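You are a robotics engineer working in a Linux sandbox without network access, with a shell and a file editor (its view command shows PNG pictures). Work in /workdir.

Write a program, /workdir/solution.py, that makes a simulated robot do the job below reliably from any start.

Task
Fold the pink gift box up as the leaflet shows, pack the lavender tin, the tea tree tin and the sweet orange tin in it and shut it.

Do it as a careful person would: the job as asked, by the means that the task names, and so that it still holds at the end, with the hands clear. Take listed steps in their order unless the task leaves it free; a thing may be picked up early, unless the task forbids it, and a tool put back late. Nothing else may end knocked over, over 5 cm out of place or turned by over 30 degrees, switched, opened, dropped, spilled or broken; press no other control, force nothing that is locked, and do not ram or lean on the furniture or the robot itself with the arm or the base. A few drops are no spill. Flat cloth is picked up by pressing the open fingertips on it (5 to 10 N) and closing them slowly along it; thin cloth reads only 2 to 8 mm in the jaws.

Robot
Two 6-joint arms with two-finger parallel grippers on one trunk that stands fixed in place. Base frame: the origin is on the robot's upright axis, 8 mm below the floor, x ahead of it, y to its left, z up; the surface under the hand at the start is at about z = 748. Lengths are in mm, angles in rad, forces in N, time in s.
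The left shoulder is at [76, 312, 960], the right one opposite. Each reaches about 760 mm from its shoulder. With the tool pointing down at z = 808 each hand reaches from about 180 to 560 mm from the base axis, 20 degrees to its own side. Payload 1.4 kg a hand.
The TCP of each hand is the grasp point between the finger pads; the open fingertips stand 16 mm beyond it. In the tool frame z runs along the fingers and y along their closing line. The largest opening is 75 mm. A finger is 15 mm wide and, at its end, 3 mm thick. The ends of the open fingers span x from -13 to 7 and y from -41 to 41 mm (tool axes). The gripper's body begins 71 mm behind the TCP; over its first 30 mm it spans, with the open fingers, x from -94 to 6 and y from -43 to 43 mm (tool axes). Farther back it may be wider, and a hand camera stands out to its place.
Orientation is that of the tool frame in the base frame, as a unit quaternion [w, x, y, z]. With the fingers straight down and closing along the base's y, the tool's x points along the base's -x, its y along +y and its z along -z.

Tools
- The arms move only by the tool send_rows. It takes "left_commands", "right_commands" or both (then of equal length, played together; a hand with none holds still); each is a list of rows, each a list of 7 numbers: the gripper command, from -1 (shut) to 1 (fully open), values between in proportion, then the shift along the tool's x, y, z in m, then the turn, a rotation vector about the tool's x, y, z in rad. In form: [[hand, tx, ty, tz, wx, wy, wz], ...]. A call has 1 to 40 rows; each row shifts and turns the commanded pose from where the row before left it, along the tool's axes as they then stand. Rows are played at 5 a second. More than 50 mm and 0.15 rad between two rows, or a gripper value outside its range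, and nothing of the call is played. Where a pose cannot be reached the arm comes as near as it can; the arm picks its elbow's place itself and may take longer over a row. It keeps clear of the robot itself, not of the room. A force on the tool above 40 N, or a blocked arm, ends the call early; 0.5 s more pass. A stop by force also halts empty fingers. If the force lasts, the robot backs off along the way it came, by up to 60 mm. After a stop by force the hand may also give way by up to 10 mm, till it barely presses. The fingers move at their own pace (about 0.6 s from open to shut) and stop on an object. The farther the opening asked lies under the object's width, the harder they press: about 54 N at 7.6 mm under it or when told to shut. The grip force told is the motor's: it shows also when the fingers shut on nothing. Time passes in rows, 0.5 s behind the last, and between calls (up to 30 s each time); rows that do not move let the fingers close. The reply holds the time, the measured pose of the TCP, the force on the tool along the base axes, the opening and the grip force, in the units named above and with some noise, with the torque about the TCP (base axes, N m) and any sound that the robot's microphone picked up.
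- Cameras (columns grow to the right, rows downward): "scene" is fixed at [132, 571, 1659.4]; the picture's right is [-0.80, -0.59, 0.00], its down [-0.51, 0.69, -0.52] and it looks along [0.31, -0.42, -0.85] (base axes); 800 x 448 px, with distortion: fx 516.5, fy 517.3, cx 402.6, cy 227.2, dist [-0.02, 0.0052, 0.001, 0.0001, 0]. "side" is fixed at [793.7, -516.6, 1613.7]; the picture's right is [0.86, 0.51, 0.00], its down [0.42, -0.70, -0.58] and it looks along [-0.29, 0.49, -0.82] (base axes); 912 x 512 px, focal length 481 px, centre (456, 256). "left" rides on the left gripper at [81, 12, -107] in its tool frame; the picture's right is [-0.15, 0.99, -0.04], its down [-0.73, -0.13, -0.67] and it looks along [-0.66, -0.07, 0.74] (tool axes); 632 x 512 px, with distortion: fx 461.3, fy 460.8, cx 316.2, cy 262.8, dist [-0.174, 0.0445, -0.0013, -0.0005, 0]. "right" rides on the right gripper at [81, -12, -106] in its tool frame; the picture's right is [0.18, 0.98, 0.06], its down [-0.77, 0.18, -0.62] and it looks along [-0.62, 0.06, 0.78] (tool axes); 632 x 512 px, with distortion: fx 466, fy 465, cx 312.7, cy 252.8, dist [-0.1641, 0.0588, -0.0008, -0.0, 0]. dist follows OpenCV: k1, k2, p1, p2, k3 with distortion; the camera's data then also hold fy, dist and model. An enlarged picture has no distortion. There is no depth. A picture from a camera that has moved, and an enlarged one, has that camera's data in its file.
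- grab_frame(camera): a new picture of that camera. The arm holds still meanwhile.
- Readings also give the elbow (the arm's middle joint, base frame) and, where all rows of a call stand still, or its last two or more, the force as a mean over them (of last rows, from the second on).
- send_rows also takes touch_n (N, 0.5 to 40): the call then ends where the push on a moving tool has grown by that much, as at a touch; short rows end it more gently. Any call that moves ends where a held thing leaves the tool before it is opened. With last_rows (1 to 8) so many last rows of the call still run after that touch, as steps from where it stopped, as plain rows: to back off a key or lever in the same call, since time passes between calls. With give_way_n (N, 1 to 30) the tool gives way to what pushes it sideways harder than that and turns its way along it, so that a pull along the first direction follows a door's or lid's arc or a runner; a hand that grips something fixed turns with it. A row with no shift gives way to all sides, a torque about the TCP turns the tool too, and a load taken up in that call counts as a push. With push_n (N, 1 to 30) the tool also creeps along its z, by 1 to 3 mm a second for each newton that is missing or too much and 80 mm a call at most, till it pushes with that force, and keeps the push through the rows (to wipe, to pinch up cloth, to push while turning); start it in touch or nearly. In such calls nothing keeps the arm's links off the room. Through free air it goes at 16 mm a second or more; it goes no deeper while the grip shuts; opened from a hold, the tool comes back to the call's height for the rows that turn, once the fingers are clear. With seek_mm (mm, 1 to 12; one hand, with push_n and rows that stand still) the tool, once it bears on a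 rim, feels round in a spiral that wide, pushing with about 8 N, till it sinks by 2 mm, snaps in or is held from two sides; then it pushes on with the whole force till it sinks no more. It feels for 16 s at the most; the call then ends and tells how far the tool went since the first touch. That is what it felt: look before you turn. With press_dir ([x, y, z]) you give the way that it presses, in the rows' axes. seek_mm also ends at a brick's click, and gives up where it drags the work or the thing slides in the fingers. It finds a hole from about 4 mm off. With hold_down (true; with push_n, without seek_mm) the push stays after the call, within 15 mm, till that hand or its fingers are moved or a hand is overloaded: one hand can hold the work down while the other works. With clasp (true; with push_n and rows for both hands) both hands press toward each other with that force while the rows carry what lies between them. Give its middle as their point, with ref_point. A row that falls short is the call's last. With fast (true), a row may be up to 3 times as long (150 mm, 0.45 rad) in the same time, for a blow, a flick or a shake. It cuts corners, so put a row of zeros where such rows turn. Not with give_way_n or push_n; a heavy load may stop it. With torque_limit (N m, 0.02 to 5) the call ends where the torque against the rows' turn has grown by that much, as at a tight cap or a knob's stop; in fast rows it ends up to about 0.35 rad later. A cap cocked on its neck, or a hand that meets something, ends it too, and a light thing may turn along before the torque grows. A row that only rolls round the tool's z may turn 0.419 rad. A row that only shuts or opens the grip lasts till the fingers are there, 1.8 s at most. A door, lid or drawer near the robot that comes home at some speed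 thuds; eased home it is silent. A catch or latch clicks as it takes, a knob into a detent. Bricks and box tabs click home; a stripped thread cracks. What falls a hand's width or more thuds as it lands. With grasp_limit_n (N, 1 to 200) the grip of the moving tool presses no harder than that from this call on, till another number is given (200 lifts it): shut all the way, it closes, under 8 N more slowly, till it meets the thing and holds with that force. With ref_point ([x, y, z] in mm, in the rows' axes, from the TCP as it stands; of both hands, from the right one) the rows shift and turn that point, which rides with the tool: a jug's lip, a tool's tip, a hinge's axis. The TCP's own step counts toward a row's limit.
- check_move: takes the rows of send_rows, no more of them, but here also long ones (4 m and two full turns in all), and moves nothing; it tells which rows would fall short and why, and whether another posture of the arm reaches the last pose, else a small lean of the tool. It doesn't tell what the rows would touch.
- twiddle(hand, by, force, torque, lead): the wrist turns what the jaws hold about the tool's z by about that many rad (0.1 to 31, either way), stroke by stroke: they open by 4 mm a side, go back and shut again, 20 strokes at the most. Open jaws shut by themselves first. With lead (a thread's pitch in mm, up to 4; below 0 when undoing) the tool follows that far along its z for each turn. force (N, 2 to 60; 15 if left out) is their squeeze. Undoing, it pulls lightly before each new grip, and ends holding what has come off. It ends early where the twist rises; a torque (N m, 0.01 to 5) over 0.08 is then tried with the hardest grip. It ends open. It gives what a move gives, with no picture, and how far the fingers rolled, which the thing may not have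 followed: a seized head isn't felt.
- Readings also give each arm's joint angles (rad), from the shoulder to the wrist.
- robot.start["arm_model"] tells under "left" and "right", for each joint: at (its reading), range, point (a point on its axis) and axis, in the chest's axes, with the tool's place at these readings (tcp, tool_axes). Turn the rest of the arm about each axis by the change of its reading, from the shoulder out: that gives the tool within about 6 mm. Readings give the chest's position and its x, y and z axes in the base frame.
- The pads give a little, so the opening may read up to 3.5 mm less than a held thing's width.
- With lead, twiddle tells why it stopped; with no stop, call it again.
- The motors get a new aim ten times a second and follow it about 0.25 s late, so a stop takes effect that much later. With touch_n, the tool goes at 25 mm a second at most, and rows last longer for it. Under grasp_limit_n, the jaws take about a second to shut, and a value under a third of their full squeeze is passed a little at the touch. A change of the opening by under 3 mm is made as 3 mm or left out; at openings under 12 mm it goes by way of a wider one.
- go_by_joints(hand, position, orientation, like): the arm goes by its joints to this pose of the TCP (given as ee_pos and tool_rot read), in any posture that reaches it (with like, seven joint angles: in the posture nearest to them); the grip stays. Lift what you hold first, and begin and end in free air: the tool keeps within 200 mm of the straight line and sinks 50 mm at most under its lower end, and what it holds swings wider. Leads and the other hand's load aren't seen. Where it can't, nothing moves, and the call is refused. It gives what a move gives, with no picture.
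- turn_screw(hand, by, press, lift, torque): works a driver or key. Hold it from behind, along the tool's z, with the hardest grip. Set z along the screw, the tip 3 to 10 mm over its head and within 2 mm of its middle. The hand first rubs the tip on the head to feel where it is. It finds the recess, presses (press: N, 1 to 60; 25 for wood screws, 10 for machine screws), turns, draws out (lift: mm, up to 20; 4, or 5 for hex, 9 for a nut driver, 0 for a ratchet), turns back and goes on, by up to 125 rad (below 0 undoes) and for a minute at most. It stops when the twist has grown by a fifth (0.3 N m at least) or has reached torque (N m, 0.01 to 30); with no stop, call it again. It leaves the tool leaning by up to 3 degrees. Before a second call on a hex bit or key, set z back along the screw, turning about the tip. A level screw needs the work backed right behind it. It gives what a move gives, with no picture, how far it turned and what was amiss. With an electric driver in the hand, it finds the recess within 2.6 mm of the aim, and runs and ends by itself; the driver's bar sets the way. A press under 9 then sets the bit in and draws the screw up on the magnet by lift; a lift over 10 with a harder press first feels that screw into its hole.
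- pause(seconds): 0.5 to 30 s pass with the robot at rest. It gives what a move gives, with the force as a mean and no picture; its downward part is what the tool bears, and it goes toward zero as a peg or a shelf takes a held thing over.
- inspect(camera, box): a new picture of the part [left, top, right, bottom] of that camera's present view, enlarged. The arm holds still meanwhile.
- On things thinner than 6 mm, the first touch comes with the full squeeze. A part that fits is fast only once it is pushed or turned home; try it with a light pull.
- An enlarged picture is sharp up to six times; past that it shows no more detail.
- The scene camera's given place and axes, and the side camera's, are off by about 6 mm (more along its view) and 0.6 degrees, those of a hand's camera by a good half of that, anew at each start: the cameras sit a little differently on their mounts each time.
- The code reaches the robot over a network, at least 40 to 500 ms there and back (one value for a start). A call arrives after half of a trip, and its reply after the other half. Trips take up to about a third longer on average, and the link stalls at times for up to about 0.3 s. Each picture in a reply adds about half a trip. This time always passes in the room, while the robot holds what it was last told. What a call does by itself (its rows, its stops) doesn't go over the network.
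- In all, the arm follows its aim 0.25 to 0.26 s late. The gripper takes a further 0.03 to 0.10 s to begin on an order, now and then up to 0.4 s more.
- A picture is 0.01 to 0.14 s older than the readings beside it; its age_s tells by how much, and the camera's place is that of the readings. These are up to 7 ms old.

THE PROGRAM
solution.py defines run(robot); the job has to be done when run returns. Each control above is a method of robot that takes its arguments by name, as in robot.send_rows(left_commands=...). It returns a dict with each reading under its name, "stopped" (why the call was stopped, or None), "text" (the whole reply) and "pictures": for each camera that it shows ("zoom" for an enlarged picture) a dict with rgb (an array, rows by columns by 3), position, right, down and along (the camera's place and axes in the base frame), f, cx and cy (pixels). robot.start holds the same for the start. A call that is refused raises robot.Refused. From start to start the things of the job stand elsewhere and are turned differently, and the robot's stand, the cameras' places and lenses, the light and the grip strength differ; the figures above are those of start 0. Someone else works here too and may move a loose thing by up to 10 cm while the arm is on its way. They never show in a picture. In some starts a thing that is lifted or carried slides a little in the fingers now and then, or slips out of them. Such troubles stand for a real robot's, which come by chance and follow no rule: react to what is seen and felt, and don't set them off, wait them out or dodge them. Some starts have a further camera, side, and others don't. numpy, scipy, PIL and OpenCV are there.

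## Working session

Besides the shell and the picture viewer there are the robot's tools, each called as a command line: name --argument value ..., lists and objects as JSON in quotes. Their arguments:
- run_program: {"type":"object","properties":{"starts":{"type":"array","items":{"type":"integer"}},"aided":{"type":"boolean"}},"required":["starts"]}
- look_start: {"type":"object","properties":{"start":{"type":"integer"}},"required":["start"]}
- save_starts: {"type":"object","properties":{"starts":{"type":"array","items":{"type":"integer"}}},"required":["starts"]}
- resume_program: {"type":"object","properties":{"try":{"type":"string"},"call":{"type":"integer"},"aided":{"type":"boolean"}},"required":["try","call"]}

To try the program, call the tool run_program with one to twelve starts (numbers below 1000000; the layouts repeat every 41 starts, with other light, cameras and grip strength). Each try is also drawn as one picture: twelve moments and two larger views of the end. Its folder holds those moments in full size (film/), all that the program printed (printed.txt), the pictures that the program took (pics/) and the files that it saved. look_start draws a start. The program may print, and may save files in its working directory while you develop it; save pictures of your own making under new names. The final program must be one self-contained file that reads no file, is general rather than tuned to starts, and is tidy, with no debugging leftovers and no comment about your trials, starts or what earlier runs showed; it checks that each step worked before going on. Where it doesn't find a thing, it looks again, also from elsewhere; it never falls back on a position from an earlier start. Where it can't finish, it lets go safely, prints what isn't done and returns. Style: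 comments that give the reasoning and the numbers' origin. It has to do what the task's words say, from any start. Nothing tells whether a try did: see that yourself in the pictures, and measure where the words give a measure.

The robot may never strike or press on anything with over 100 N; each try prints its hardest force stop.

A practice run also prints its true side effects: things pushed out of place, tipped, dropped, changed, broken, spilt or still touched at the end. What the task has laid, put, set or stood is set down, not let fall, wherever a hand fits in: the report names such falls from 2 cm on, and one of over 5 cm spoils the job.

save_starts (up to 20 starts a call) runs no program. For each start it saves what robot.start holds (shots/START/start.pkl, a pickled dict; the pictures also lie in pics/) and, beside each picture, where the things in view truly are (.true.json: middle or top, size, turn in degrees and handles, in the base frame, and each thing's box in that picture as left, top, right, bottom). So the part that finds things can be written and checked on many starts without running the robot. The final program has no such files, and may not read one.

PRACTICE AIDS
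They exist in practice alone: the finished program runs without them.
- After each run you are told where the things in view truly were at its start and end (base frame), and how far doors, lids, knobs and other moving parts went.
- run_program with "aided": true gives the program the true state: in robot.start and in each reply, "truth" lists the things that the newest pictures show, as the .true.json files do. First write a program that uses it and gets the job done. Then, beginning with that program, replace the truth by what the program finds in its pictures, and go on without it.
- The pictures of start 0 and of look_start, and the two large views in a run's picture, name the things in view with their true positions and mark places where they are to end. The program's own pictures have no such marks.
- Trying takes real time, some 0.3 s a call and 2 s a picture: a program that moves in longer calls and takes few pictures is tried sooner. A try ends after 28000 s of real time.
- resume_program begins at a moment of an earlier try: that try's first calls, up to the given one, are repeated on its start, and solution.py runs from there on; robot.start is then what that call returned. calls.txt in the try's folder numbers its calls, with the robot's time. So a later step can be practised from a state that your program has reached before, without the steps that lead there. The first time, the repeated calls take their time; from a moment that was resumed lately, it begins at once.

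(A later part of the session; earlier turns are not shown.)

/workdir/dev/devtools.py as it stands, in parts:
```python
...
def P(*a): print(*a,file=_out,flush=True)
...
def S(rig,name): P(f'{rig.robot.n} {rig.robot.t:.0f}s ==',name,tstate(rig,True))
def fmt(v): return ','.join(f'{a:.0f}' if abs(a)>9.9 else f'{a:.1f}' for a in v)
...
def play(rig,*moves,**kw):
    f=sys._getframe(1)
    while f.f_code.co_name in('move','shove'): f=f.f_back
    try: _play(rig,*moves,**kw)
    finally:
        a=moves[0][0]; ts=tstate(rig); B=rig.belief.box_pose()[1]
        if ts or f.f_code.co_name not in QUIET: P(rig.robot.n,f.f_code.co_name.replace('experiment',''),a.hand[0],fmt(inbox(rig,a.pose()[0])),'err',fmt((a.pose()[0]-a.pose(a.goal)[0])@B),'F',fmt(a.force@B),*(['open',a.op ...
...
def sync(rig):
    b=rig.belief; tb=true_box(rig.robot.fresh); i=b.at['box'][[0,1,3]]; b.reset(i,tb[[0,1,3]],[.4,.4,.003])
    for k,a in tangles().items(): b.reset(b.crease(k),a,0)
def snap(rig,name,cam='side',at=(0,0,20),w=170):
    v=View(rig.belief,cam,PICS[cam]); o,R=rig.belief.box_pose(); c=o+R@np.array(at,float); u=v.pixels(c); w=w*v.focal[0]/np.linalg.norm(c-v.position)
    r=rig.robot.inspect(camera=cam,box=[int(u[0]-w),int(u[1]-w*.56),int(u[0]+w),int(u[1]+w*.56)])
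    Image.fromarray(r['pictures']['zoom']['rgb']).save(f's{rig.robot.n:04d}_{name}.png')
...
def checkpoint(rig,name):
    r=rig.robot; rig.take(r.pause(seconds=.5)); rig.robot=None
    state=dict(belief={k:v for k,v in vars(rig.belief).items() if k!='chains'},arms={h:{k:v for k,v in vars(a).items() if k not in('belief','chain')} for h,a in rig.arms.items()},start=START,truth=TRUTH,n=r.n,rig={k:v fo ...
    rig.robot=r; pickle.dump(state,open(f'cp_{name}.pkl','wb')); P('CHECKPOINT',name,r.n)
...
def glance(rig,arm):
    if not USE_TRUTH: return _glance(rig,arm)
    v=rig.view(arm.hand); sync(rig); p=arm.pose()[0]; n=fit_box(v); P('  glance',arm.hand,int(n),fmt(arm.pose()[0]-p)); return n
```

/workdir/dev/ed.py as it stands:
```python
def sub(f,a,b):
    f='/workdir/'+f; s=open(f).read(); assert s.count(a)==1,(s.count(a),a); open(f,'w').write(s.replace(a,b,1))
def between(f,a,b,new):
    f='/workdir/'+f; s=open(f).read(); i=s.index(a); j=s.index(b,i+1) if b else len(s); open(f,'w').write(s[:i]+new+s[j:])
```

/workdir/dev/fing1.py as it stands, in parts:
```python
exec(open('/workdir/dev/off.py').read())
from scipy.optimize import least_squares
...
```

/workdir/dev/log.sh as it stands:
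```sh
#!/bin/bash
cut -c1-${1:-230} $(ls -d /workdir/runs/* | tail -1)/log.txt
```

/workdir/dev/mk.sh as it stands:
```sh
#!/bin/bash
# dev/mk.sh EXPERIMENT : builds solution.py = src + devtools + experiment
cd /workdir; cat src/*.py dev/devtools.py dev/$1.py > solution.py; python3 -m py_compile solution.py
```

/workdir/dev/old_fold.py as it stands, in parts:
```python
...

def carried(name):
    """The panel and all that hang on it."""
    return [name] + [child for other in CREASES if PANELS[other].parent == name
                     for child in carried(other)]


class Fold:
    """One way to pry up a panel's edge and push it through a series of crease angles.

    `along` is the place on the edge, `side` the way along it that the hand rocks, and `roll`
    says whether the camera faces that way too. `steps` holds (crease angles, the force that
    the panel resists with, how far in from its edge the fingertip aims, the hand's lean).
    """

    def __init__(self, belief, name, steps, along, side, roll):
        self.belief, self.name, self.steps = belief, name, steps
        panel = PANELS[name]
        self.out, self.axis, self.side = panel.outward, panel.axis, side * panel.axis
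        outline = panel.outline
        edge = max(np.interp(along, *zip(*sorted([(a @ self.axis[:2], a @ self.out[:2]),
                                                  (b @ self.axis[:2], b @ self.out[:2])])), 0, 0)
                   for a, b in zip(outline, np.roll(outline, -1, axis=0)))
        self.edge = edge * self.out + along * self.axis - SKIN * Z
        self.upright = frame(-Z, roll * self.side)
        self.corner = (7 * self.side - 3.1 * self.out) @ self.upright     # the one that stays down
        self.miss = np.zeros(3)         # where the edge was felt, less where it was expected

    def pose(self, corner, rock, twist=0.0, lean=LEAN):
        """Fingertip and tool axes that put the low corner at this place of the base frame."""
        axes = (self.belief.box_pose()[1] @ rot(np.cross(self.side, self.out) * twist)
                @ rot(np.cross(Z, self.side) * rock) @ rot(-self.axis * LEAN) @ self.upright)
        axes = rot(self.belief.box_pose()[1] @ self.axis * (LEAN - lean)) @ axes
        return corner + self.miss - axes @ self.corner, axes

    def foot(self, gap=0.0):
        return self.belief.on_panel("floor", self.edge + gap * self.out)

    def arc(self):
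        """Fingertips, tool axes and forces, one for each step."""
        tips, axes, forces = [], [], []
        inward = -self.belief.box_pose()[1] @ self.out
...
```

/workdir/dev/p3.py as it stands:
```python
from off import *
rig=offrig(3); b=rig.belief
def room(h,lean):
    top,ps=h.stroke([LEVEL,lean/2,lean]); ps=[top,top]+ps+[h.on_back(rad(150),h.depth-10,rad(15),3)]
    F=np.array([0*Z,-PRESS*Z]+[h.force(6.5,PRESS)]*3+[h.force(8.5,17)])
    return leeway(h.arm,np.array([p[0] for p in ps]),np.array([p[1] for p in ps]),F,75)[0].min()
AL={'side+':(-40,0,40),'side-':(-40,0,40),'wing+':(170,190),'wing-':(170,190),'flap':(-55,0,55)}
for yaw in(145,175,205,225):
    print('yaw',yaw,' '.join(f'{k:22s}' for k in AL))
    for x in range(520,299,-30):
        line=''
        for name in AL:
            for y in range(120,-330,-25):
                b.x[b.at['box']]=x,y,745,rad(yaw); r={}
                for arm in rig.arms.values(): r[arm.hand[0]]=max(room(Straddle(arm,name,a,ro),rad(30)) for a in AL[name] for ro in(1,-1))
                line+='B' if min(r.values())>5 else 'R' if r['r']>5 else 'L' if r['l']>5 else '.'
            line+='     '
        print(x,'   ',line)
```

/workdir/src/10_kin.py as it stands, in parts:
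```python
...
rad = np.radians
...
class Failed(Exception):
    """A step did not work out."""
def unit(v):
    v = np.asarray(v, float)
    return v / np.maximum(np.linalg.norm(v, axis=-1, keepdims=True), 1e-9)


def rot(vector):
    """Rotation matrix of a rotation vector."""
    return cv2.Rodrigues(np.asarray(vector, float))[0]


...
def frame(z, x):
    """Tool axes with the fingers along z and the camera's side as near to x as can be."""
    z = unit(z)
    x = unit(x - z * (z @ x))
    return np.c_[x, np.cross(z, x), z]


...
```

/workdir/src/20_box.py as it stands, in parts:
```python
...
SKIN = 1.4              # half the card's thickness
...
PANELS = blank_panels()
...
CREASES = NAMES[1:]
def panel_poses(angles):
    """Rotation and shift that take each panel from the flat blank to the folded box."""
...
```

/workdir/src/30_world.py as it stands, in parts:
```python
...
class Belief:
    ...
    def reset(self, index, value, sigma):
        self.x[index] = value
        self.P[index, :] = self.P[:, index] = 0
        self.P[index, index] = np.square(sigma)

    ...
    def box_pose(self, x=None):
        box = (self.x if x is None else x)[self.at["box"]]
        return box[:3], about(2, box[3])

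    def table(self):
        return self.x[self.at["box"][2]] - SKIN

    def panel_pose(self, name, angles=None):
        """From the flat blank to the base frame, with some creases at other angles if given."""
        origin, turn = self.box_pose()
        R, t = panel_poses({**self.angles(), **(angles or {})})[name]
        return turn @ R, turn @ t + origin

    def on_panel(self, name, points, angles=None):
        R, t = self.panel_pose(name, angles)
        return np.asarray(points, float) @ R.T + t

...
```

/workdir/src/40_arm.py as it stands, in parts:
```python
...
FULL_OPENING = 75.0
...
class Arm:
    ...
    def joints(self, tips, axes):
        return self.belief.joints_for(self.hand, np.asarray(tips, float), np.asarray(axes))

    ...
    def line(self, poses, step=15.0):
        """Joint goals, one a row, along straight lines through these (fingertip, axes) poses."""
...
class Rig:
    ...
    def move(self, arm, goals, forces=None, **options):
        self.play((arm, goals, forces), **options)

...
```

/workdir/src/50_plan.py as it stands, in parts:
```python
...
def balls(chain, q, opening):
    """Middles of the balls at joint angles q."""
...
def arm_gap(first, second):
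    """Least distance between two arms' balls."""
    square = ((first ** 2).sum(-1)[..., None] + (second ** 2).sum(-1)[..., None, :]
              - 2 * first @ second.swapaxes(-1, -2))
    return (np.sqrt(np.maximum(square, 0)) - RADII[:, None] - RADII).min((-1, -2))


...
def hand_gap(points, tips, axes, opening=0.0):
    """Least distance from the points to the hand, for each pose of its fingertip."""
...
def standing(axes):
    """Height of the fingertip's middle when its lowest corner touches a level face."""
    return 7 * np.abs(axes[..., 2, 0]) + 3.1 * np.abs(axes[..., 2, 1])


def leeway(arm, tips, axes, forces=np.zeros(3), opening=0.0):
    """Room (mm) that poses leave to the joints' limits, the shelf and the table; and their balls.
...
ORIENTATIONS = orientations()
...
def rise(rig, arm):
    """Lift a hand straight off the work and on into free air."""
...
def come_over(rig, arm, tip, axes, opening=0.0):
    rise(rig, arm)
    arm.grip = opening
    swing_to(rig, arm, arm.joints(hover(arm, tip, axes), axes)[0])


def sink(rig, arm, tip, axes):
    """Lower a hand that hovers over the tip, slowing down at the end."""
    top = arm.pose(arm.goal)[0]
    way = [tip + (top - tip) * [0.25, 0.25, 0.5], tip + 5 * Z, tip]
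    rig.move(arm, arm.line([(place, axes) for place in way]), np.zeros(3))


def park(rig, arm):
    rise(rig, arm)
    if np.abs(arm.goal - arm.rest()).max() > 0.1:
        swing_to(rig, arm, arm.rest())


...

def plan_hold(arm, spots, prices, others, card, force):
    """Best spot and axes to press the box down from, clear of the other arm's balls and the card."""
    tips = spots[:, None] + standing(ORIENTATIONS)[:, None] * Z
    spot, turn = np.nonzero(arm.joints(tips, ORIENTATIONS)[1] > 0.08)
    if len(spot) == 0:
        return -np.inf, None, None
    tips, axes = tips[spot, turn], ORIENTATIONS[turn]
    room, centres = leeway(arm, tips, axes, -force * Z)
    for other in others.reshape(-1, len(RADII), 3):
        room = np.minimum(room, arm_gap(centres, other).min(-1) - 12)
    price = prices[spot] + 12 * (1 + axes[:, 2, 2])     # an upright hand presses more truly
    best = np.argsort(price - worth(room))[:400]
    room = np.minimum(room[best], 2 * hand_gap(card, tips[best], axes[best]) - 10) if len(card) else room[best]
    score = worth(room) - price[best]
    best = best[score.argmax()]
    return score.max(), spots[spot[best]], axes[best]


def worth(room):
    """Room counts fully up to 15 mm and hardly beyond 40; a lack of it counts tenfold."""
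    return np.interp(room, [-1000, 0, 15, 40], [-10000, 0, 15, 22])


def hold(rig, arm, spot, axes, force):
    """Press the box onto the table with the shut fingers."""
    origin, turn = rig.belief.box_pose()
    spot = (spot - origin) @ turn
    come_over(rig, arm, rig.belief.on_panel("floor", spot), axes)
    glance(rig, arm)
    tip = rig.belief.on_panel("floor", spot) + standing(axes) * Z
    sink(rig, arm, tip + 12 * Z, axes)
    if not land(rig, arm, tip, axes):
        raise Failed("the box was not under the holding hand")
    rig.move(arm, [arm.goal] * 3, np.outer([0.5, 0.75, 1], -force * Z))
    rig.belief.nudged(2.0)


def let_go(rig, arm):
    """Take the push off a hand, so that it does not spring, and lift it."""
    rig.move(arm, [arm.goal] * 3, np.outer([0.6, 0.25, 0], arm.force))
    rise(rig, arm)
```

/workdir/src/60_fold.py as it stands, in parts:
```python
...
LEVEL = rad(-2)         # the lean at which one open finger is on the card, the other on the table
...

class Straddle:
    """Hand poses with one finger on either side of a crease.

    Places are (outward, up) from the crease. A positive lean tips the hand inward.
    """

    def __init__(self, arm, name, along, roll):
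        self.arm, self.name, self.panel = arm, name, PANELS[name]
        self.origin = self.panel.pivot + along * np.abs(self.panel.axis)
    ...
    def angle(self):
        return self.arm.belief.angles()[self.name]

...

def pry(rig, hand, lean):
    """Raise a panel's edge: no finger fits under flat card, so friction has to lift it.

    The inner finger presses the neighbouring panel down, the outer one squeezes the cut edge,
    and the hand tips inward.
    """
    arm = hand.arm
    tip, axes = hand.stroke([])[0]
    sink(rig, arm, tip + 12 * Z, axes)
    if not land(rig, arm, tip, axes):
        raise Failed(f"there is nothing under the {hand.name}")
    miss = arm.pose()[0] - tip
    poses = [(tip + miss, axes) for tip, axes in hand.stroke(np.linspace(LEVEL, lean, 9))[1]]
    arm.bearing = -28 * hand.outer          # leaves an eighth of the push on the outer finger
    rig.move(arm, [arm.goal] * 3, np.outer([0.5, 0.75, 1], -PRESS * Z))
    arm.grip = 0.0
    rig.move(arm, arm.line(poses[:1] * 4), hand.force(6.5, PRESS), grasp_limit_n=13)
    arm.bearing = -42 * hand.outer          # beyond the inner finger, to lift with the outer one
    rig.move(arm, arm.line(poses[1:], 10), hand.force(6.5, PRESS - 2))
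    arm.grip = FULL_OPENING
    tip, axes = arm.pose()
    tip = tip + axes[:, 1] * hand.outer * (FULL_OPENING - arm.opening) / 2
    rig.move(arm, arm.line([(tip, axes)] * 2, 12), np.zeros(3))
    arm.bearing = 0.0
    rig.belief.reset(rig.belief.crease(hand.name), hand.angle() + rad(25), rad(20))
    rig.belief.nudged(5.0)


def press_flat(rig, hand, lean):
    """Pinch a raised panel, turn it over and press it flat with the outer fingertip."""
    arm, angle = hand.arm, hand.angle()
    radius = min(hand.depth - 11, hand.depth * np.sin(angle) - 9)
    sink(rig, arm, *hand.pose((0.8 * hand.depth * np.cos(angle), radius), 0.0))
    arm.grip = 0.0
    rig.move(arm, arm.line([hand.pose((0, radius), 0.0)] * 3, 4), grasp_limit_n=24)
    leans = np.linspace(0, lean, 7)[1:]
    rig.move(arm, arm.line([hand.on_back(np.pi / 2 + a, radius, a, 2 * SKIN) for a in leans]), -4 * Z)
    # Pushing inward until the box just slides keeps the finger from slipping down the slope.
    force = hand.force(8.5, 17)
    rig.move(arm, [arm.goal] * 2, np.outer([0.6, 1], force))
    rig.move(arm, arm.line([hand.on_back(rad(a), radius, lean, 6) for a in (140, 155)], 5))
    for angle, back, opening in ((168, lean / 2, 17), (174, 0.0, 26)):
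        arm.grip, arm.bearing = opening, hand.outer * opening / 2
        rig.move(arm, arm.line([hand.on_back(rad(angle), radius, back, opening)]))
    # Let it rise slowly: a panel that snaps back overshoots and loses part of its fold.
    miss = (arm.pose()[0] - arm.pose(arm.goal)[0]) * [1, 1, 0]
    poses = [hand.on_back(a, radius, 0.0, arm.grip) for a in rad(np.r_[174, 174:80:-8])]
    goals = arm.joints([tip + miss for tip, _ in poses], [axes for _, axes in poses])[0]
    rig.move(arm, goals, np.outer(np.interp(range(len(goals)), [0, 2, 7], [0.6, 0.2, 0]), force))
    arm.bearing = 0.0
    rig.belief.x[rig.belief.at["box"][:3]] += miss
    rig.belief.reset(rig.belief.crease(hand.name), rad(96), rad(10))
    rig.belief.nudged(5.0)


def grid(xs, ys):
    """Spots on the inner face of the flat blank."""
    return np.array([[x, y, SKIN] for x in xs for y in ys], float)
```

```bash
cd /workdir
python3 - <<'E'
import sys; sys.path.insert(0,'dev')
from ed import *
between('src/60_fold.py',"class Straddle:","def pry(",'''def carried(name):
    """The panel and all that hang on it."""
    return [name] + [child for other in CREASES if PANELS[other].parent == name
                     for child in carried(other)]


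class Straddle:
    """Hand poses with one finger on either side of a crease that lies on the table.

    Places are complex numbers: outward from the crease, and up. A positive lean tips the hand
    inward, `pitch` tips it along the crease, and `roll` is the side that its camera is on.
    """

    def __init__(self, arm, name, along, roll, pitch=0.0):
        self.arm, self.name, self.panel = arm, name, PANELS[name]
        self.origin = self.panel.pivot + along * np.abs(self.panel.axis)
        self.upright = rot(self.panel.outward * pitch) @ frame(-Z, roll * self.panel.axis)
        self.outer = self.upright[:, 1] @ self.panel.outward    # the outer finger's side in the tool
        outline = self.panel.outline.astype(np.float32)
        self.depth = max(depth for depth in np.arange(38, 51, 0.25) if cv2.pointPolygonTest(
            outline, tuple((self.origin + depth * self.panel.outward)[:2]), False) >= 0)

    def edge(self, angles=None):
        R, t = panel_poses({**self.arm.belief.angles(), **(angles or {})})[self.name]
        edge = R @ (self.origin + self.depth * self.panel.outward) + t - self.origin
        return edge @ self.panel.outward + 1j * edge[2]

    def force(self, inward, down):
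        return -inward * self.arm.belief.box_pose()[1] @ self.panel.outward - down * Z

    def pose(self, place, lean, aside=0.0):
        """The middle between the fingertips lies `aside` from the place, towards the outer one."""
        origin, turn = self.arm.belief.box_pose()
        axes = turn @ rot(self.panel.axis * lean) @ self.upright
        point = self.origin + place.real * self.panel.outward + place.imag * Z
        corner = 7 * np.clip(5 * self.upright[2, 0], -1, 1)     # a pitched finger touches with this
        return origin + turn @ point + axes @ [-corner, self.outer * aside, 0], axes

    def stroke(self, leans):
        """Poses that turn about the inner fingertip while the outer pad carries the edge."""
        edge = self.edge()
        heel = min(FULL_OPENING - 5 - edge.real, 30)
        poses = [self.pose(SKIN * 1j - heel, LEVEL, FULL_OPENING / 2)]
        for lean in leans:
            crease = heel * np.exp(-1j * (lean - LEVEL))
            span = crease.real + np.sqrt(max(self.depth ** 2 - (edge.imag - crease.imag) ** 2, 0))
            poses.append(self.pose(SKIN * 1j - heel, lean, span / 2))
        return poses

    def on_back(self, angle, radius, lean, opening):
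        """The pose with the outer fingertip on the panel's outer face."""
        return self.pose((radius - SKIN * 1j) * np.exp(1j * angle), lean, -opening / 2)


''')
sub('src/60_fold.py',"np.linspace(LEVEL, lean, 9))[1]]","np.linspace(LEVEL, lean, 9))[1:]]")
sub('src/60_fold.py',"hand.angle() + rad(25)","np.angle(hand.edge()) + rad(25)")
between('src/60_fold.py',"def press_flat","    leans = np",'''def pinch(rig, hand, depth):
    """Take a raised panel by its top edge, which pulls it upright. Returns the fingertips' height."""
    arm, edge = hand.arm, hand.edge()
    height = min(hand.depth - depth, edge.imag - 9)
    sink(rig, arm, *hand.pose(0.8 * edge.real + 1j * height, 0.0))
    arm.grip = 0.0
    rig.move(arm, arm.line([hand.pose(1j * height, 0.0)] * 7, 4), grasp_limit_n=24)
    return height


def press_flat(rig, hand, lean):
    """Pinch a raised panel, turn it over and press it flat with the outer fingertip."""
    arm, radius = hand.arm, pinch(rig, hand, 11)
''')
sub('src/60_fold.py',"hand.force(8.5, 17)","hand.force(6, 17)")
E
cat > src/65_push.py <<'E'


# ---------------------------------------------------------------------------
# Folds that take both hands: one holds the box down, the other pushes
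# ---------------------------------------------------------------------------

HOLD = 20.0             # N


class Way:
    """A hand's path: fingertips, tool axes and forces, with a price for what speaks against it."""

    def __init__(self, arm, poses, forces, price=0.0, opening=0.0):
        self.arm, self.price, self.opening = arm, price, opening
        self.tips, self.axes = map(np.array, zip(*poses))
        self.forces = np.broadcast_to(forces, self.tips.shape)

    def room(self):
        return leeway(self.arm, self.tips, self.axes, self.forces, self.opening)


def plan_pair(rig, ways, spots, prices, card):
    """Choose one of the ways and a hold for the other hand: the way's number, spot and axes."""
    rooms = [way.room() for way in ways]
    scores = np.array([worth(room.min()) - way.price for way, (room, _) in zip(ways, rooms)])
    # Of equally good ways, those that keep to their own side leave the other arm most choice.
    aside = [centres[..., 1].mean() * np.sign(way.arm.chain.base[1]) for way, (_, centres) in zip(ways, rooms)]
    best = -np.inf, None
    for arm in rig.arms.values():
        holds = Holds(rig.other(arm), rig.belief.on_panel("floor", spots), prices, card)
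        for number in [n for n in np.argsort(-scores - 0.05 * np.array(aside)) if ways[n].arm is arm][:10]:
            centres = rooms[number][1]
            score, spot, axes = holds.best(centres[np.linspace(0, len(centres) - 1, 5).astype(int)])
            if scores[number] + score > best[0]:
                best = scores[number] + score, (number, spots[spot], axes)
    if best[0] < -150:
        raise Failed("the two hands find no room to work in")
    return best[1]


def shove(rig, arm, goals, forces, **options):
    """Move a pushing hand, while the holding one pushes back with half its level force."""
    holder = rig.other(arm)
    forces = np.broadcast_to(forces, (len(goals), 3))
    back = holder.force * Z - forces * [0.5, 0.5, 0]
    rig.play((arm, goals, forces), (holder, [holder.goal] * len(goals), back), **options)


def follow(rig, way):
    shove(rig, way.arm, way.arm.joints(way.tips, way.axes)[0], way.forces)


# The shut fingers' four long edges: corner at the tip, and direction back from it.
CORNERS = np.array([[x, y, 0] for x in (7, -7) for y in (3.1, -3.1)])
RIBS = np.array([[x, y, -1] for x in (0, -0.68) for y in (0.175, -0.175)])
DIP = 17.0              # how far a fingertip reaches below the top edge of the ear that it pushes


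def dipped(axes):
    """Corners of the part of the fingers that is below an ear's top edge, from the fingertip."""
    corners, ribs = CORNERS @ axes.T, RIBS @ axes.T
    return np.r_[corners, corners + ribs * ((DIP - corners[:, 2]) / np.maximum(ribs[:, 2], 0.01))[:, None]]


def ear_ways(belief, name, choices, angles, loads):
    """For each (arm, axes), the way that pushes an ear round its upright crease."""
    panel = PANELS[name]
    top = panel.outline[np.abs(panel.outline[:, 0]).argmax(), 0] * X + panel.pivot
    R, t = map(np.array, zip(*[belief.panel_pose(name, {name: angle}) for angle in angles]))
    normals, radial = unit(R[:, :, 2] * [1, 1, 0]), R @ panel.outward
    ways = []
    for arm, axes in choices:
        corners = dipped(axes) * [1, 1, 0]
        middle = corners.mean(0)
        leading = (corners - middle)[(normals @ corners.T).argmax(1)]
        tips = (R @ top + t + 35 * radial - DIP * Z - middle
                - normals * (np.sum(leading * normals, 1) + SKIN)[:, None])
        push = loads * panel.moment / (35 + np.sum(leading * radial, 1))
        width = np.linalg.norm(corners - middle, axis=1).max()
        ways.append(Way(arm, [(tip, axes) for tip in tips], normals * push[:, None], 2 * max(width - 14, 0)))
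    return ways


def fold_ear(rig, name):
    belief = rig.belief
    choices = [(arm, axes) for arm in rig.arms.values() for axes in ORIENTATIONS
               if axes[2, 2] < -0.75 and np.abs(dipped(axes)).max() < 30]
    coarse = rad([-20, 30, 80, 130, 180])
    ways = ear_ways(belief, name, choices, coarse, np.array([0, 1, 1, 1, 1.5]))
    card = np.concatenate([belief.card()] + [belief.card([name], {name: angle}) for angle in coarse])
    spots = grid((-25, 0, 25), (-140, -85, -30, 30, 85, 140))
    number, spot, axes = plan_pair(rig, ways, spots, 0.03 * np.abs(spots[:, 1] - PANELS[name].pivot[1]), card)
    arm = ways[number].arm
    park(rig, arm)
    hold(rig, rig.other(arm), spot, axes, HOLD)
    come_over(rig, arm, ways[number].tips[0], ways[number].axes[0])
    glance(rig, arm)
    angles = np.r_[np.linspace(belief.angles()[name] - rad(20), rad(180), 18), rad([180, 160, 140, 120, 100, 75])]
    loads = np.r_[0, 0, 0.2, 0.5, np.ones(13), 1.3, 1.5, 0.7, 0.4, 0.2, 0, 0]
    way = ear_ways(belief, name, [choices[number]], angles, loads)[0]
    sink(rig, arm, way.tips[0], way.axes[0])
    follow(rig, way)
    belief.reset(belief.crease(name), rad(92), rad(12))
    rise(rig, arm)
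    let_go(rig, rig.other(arm))
E
python3 - <<'E'
import sys; sys.path.insert(0,'/workdir/dev')
from ed import *
between('src/50_plan.py',"def plan_hold","def worth",'''class Holds:
    """The best few hundred ways for an arm to press on one of these spots, clear of the card."""

    def __init__(self, arm, spots, prices, card):
        tips = spots[:, None] + standing(ORIENTATIONS)[:, None] * Z
        reach = arm.joints(tips, ORIENTATIONS)[1]
        spot, turn = np.nonzero(reach >= min(0.08, reach.max()))
        tips, axes = tips[spot, turn], ORIENTATIONS[turn]
        room, centres = leeway(arm, tips, axes, -HOLD * Z)
        card = card[card[:, 2] > arm.belief.table() + 25][::2]
        if len(card):
            room = np.minimum(room, 2 * hand_gap(card, tips, axes) - 10)
        price = prices[spot] + 12 * (1 + axes[:, 2, 2])     # an upright hand presses more truly
        order = np.argsort(price - worth(room))
        good = max(np.sum(room > 5), 50)
        keep = order[:good:1 + good // 400]
        self.spot, self.axes, self.room, self.price, self.centres = (
            part[keep] for part in (spot, axes, room, price, centres.astype(np.float32)))

    def best(self, others):
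        """Score, spot number and axes of the hold that best keeps off the other arm's balls."""
        room = self.room
        for other in others.astype(np.float32):
            room = np.minimum(room, arm_gap(self.centres, other).min(-1) - 12)
        score = worth(room) - self.price
        return score.max(), self.spot[score.argmax()], self.axes[score.argmax()]


''')
sub('src/50_plan.py','''    origin, turn = rig.belief.box_pose()
    spot = (spot - origin) @ turn
''','')
open('/workdir/dev/devtools.py','a').write('''_plan_pair=plan_pair
def plan_pair(rig,ways,*a):
    t=time.time(); r=_plan_pair(rig,ways,*a); w=ways[r[0]]; B=rig.belief.box_pose()[1]
    P(f'PLAN {w.arm.hand} #{r[0]} room {w.room()[0].min():.0f} z',fmt(w.axes[-1][:,2]@B),'x',fmt(w.axes[-1][:,0]@B),'hold',fmt(r[1]),'z',fmt(r[2][:,2]@B),f'{time.time()-t:.1f}s'); return r
''')
E
cat > dev/e14.py <<'E'
RESUME='/workdir/runs/033_start3/cp_cal.pkl'
def experiment(rig):
    b=rig.belief; arm=rig.right
    for name,along,roll in(('side-',-20,1),('side+',0,-1)):
        h=Straddle(arm,name,along,roll)
        for k in range(6):
            come_over(rig,arm,*h.stroke([])[0],75); glance(rig,arm); S(rig,name)
            if np.angle(h.edge())>rad(80): break
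            if np.angle(h.edge())<rad(50): pry(rig,h,rad(40))
            else: press_flat(rig,h,rad(36))
    checkpoint(rig,'sides')
    for name in('front ear+','front ear-','back ear+','back ear-'):
        fold_ear(rig,name); S(rig,name); sync(rig)
    park(rig,rig.left); park(rig,arm); snap(rig,'end'); checkpoint(rig,'ears')
E
dev/mk.sh e14
```

```text
(no output)
```

resume_program --try "033_start3" --call 31 --aided true

```text
start 3: the program ran to its end; ended at 128 s after 78 calls; force stops 0; side effects: gift box left side is still touched; picture: runs/039_start3/film.png
truly, at the start (base frame, mm): pink gift box middle [377.0, -166.0, 751.0], turned 171.0 degrees; lavender tin middle [368.0, 188.0, 763.0], turned 4.0 degrees; pink gift box inside top [376.0, -168.0, 752.0], turned 171.0 degrees; tea tree tin middle [371.0, 263.0, 763.0], turned -170.0 degrees; sweet orange tin middle [359.0, 119.0, 763.0], turned 153.0 degrees; tin tray middle [370.0, 193.0, 755.0], turned -16.0 degrees; pink gift box right side middle [258.0, -147.0, 751.0], turned to 0.0 degrees (shut 90.0, open 0.0); pink gift box right front ear middle [272.0, -61.0, 751.0], turned to -0.0 degrees (shut 90.0, open 0.0); pink gift box front wall middle [390.0, -81.0, 751.0], turned to -0.0 degrees (shut 90.0, open 0.0); pink gift box wall top middle [395.0, -54.0, 751.0], turned to -0.0 degrees (shut 90.0, open 0.0); pink gift box inner wall middle [399.0, -28.0, 751.0], turned to -0.0 degrees (shut 90.0, open 0.0); pink gift box right back ear middle [244.0, -231.0, 751.0], turned to 0.0 degrees (shut 90.0, open 0.0); pink gift box back wall middle [363.0, -251.0, 751.0], turned to -0.0 degrees (shut 90.0, open 0.0); pink gift box left side middle [496.0, -185.0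, 751.0], turned to 0.0 degrees (shut 90.0, open 0.0); pink gift box left front ear middle [510.0, -99.0, 751.0], turned to -0.0 degrees (shut 90.0, open 0.0); pink gift box right lid wing middle [241.0, -315.0, 751.0], turned to 0.0 degrees (shut 90.0, open 0.0)
truly, at the end (base frame, mm): pink gift box middle [297.0, -158.0, 751.0], turned 174.0 degrees; lavender tin middle [368.0, 188.0, 763.0], turned 4.0 degrees; pink gift box inside top [297.0, -159.0, 753.0], turned 174.0 degrees; tea tree tin middle [371.0, 263.0, 763.0], turned -170.0 degrees; sweet orange tin middle [359.0, 119.0, 763.0], turned 153.0 degrees; pink gift box left side middle [394.0, -167.0, 775.0], turned to 87.0 degrees (shut 90.0, open 0.0); pink gift box left front ear middle [403.0, -80.0, 775.0], turned to -0.8 degrees (shut 90.0, open 0.0); pink gift box left back ear middle [386.0, -252.0, 775.0], turned to -0.7 degrees (shut 90.0, open 0.0); pink gift box front wall middle [305.0, -72.0, 751.0], turned to -0.0 degrees (shut 90.0, open 0.0); pink gift box back wall middle [288.0, -243.0, 751.0], turned to -0.0 degrees (shut 90.0, open 0.0); pink gift box wall top middle [308.0, -45.0, 751.0], turned to 0.0 degrees (shut 90.0, open 0.0); pink gift box inner wall middle [310.0, -18.0, 751.0], turned to 0.0 degrees (shut 90.0, open 0.0); pink gift box left lid wing middle [390.0, -336.0, 751.0], turned to 0.0 degrees (shut 90.0, open 0.0); pink gift box lid middle [281.0, -323.0, 751.0], turned to -0.0 degrees (shut 90.0, open 0.0); pink gift box right side middle [177.0, -146.0, 751.0], turned to 0.2 degrees (shut 90.0, open 0.0); pink gift box right front ear middle [185.0, -59.0, 751.0], turned to 0.3 degrees (shut 90.0, open 0.0)
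truly, parts that move: pink gift box right side turns from 90 (shut) to 0 (open) degrees: 0 at the start, 0 to 0.2 on the way, 0.2 at the end; pink gift box right front ear turns from 90 (shut) to 0 (open) degrees: -0 at the start, -0 to 0.3 on the way, 0.3 at the end; pink gift box front wall turns from 90 (shut) to 0 (open) degrees: -0 at the start, -0 to 0.3 on the way, -0 at the end; pink gift box wall top turns from 90 (shut) to 0 (open) degrees: -0 at the start, -0 to -0 on the way, 0 at the end; pink gift box inner wall turns from 90 (shut) to 0 (open) degrees: -0 at the start, -0 to -0 on the way, 0 at the end; pink gift box right back ear turns from 90 (shut) to 0 (open) degrees: 0 at the start, 0 to 0 on the way, 0 at the end; pink gift box back wall turns from 90 (shut) to 0 (open) degrees: -0 at the start, -0.3 to -0 on the way, -0 at the end; pink gift box left side turns from 90 (shut) to 0 (open) degrees: 0 at the start, 0 to 141.6 on the way, 87 at the end
```

```bash
cd /workdir && dev/log.sh | grep -v -e ' land ' -e glance -e 'F 0.0,0.0,-24'
```

```text
33 swing_to r -112,-18,114 err 0.6,1.7,0.2 F 0.0,0.0,0.0 box=[377, -166, 751],171,t0
34 56s == side- box=[377, -166, 751],171,t0
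44 pry r -110,-20,2.1 err -1.1,-0.1,1.3 F 6.5,-0.0,-24 open 70.3 11.8 
46 pry r -101,-23,23 err -2.8,-2.7,1.4 F 6.5,-0.0,-22 open 54.3 7.2 box=[372, -166, 751],171,t0 s-=54
48 pry r -110,-26,33 err -1.2,-3.6,2.5 F 0.0,0.0,0.0 box=[367, -165, 751],171,t0 s-=24
53 74s == side- box=[367, -165, 751],171,t0 s-=24
63 pry r -107,-19,2.2 err -0.9,0.5,1.5 F 6.5,0.0,-24 open 68.8 14.0 box=[368, -165, 751],171,t0
65 pry r -81,-20,11 err 9.4,-0.6,-7.7 F 6.5,0.0,-22 open 19.8 0.0 s-=130
67 pry r -102,-19,27 err 1.1,0.6,-0.5 F 0.0,0.0,0.0 box=[367, -165, 751],171,t0 s-=66 fe-=-1 be-=-1
72 92s == side- box=[367, -165, 751],171,t0 s-=66 fe-=-1 be-=-1
76 pinch r -97,-17,33 err -0.5,2.9,-2.2 F 0.0,0.0,0.0 open 27.4 0.1 box=[361, -165, 751],172,t0 s-=68
78 press_flat r -71,-18,23 err 4.2,2.5,-6.1 F 0.0,0.0,-4.0 open 2.3 27.4 box=[356, -162, 751],171,t0 s-=124
80 press_flat r -70,-18,22 err 5.5,2.0,-6.4 F 6.0,0.0,-17 open 2.7 27.6 box=[355, -162, 751],171,t0 s-=126
82 press_flat r -65,-18,19 err -2.8,2.1,5.0 F 6.0,0.0,-17 open 3.0 26.5 box=[353, -161, 751],170,t0 s-=130
84 press_flat r -59,-19,10 err -4.6,1.1,4.1 F 6.0,0.0,-17 open 17.9 5.0 s-=140 fe-=-7 be-=-7
86 press_flat r -55,-18,11 err -6.8,1.8,5.5 F 6.0,0.0,-17 open 26.6 3.2 s-=142 fe-=-10 be-=-10
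88 press_flat r -90,-19,34 err 4.0,-0.8,-0.8 F 0.0,0.0,0.0 open 25.8 0.0 box=[339, -160, 751],172,t0 s-=72 fe-=-1 be-=-1
93 113s == side- box=[339, -160, 751],172,t0 s-=72 fe-=-1 be-=-1
97 pinch r -98,-19,36 err -1.1,1.5,-1.2 F 0.0,0.0,0.0 open 31.2 0.2 box=[338, -160, 751],172,t0
99 press_flat r -66,-15,21 err 8.2,4.8,-9.1 F 0.0,0.0,-4.0 open 2.3 26.8 box=[321, -159, 751],173,t0 s-=123
101 press_flat r -63,-15,21 err 12,5.1,-9.6 F 6.0,0.0,-17 open 2.7 27.6 box=[318, -159, 751],173,t0 s-=125
103 press_flat r -59,-15,18 err 1.6,5.2,2.4 F 6.0,0.0,-17 open 2.7 25.8 box=[317, -157, 751],172,t0 s-=129
105 press_flat r -53,-16,8.6 err -0.3,3.6,2.1 F 6.0,0.0,-17 open 17.9 5.3 s-=140 fe-=-6 be-=-6
107 press_flat r -49,-16,9.6 err -2.3,4.2,4.3 F 6.0,0.0,-17 open 26.6 3.2 fe-=-8 be-=-9
   !! 109 ['stopped in row 5 (right hand): the held thing left the tool; the commanded pose is now the measured one']
109 press_flat r -43,-15,12 err 0.5,-0.8,-0.0 F 0.0,0.0,0.0 open 25.8 0.3 box=[297, -158, 751],174,t0 s-=87 fe-=-1 be-=-1
tion.py", line 1255, in run
    try: experiment(rig)
         ~~~~~~~~~~^^^^^
  File "solution.py", line 1294, in experiment
    else: press_flat(rig,h,rad(36))
          ~~~~~~~~~~^^^^^^^^^^^^^^^
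  File "solution.py", line 1051, in press_flat
    rig.move(arm, goals, np.outer(np.interp(range(len(goals)), [0, 2, 7], [0.6, 0.2, 0]), force))
    ~~~~~~~~^^^^^^^^^^^^^^^^^^^^^^^^^^^^^^^^^^^^^^^^^^^^^^^^^^^^^^^^^^^^^^^^^^^^^^^^^^^^^^^^^^^^^
  File "solution.py", line 710, in move
    self.play((arm, goals, forces), **options)
    ~~~~~~~~~^^^^^^^^^^^^^^^^^^^^^^^^^^^^^^^^^
  File "solution.py", line 1215, in play
    try: _play(rig,*moves,**kw)
         ~~~~~^^^^^^^^^^^^^^^^^
  File "solution.py", line 700, in play
    raise Failed(reply["stopped"] or "an arm fell short")
<run_path>.Failed: stopped in row 5 (right hand): the held thing left the tool; the commanded pose is now the measured one

109 128s == end box=[297, -158, 751],174,t0 s-=87 fe-=-1 be-=-1
```

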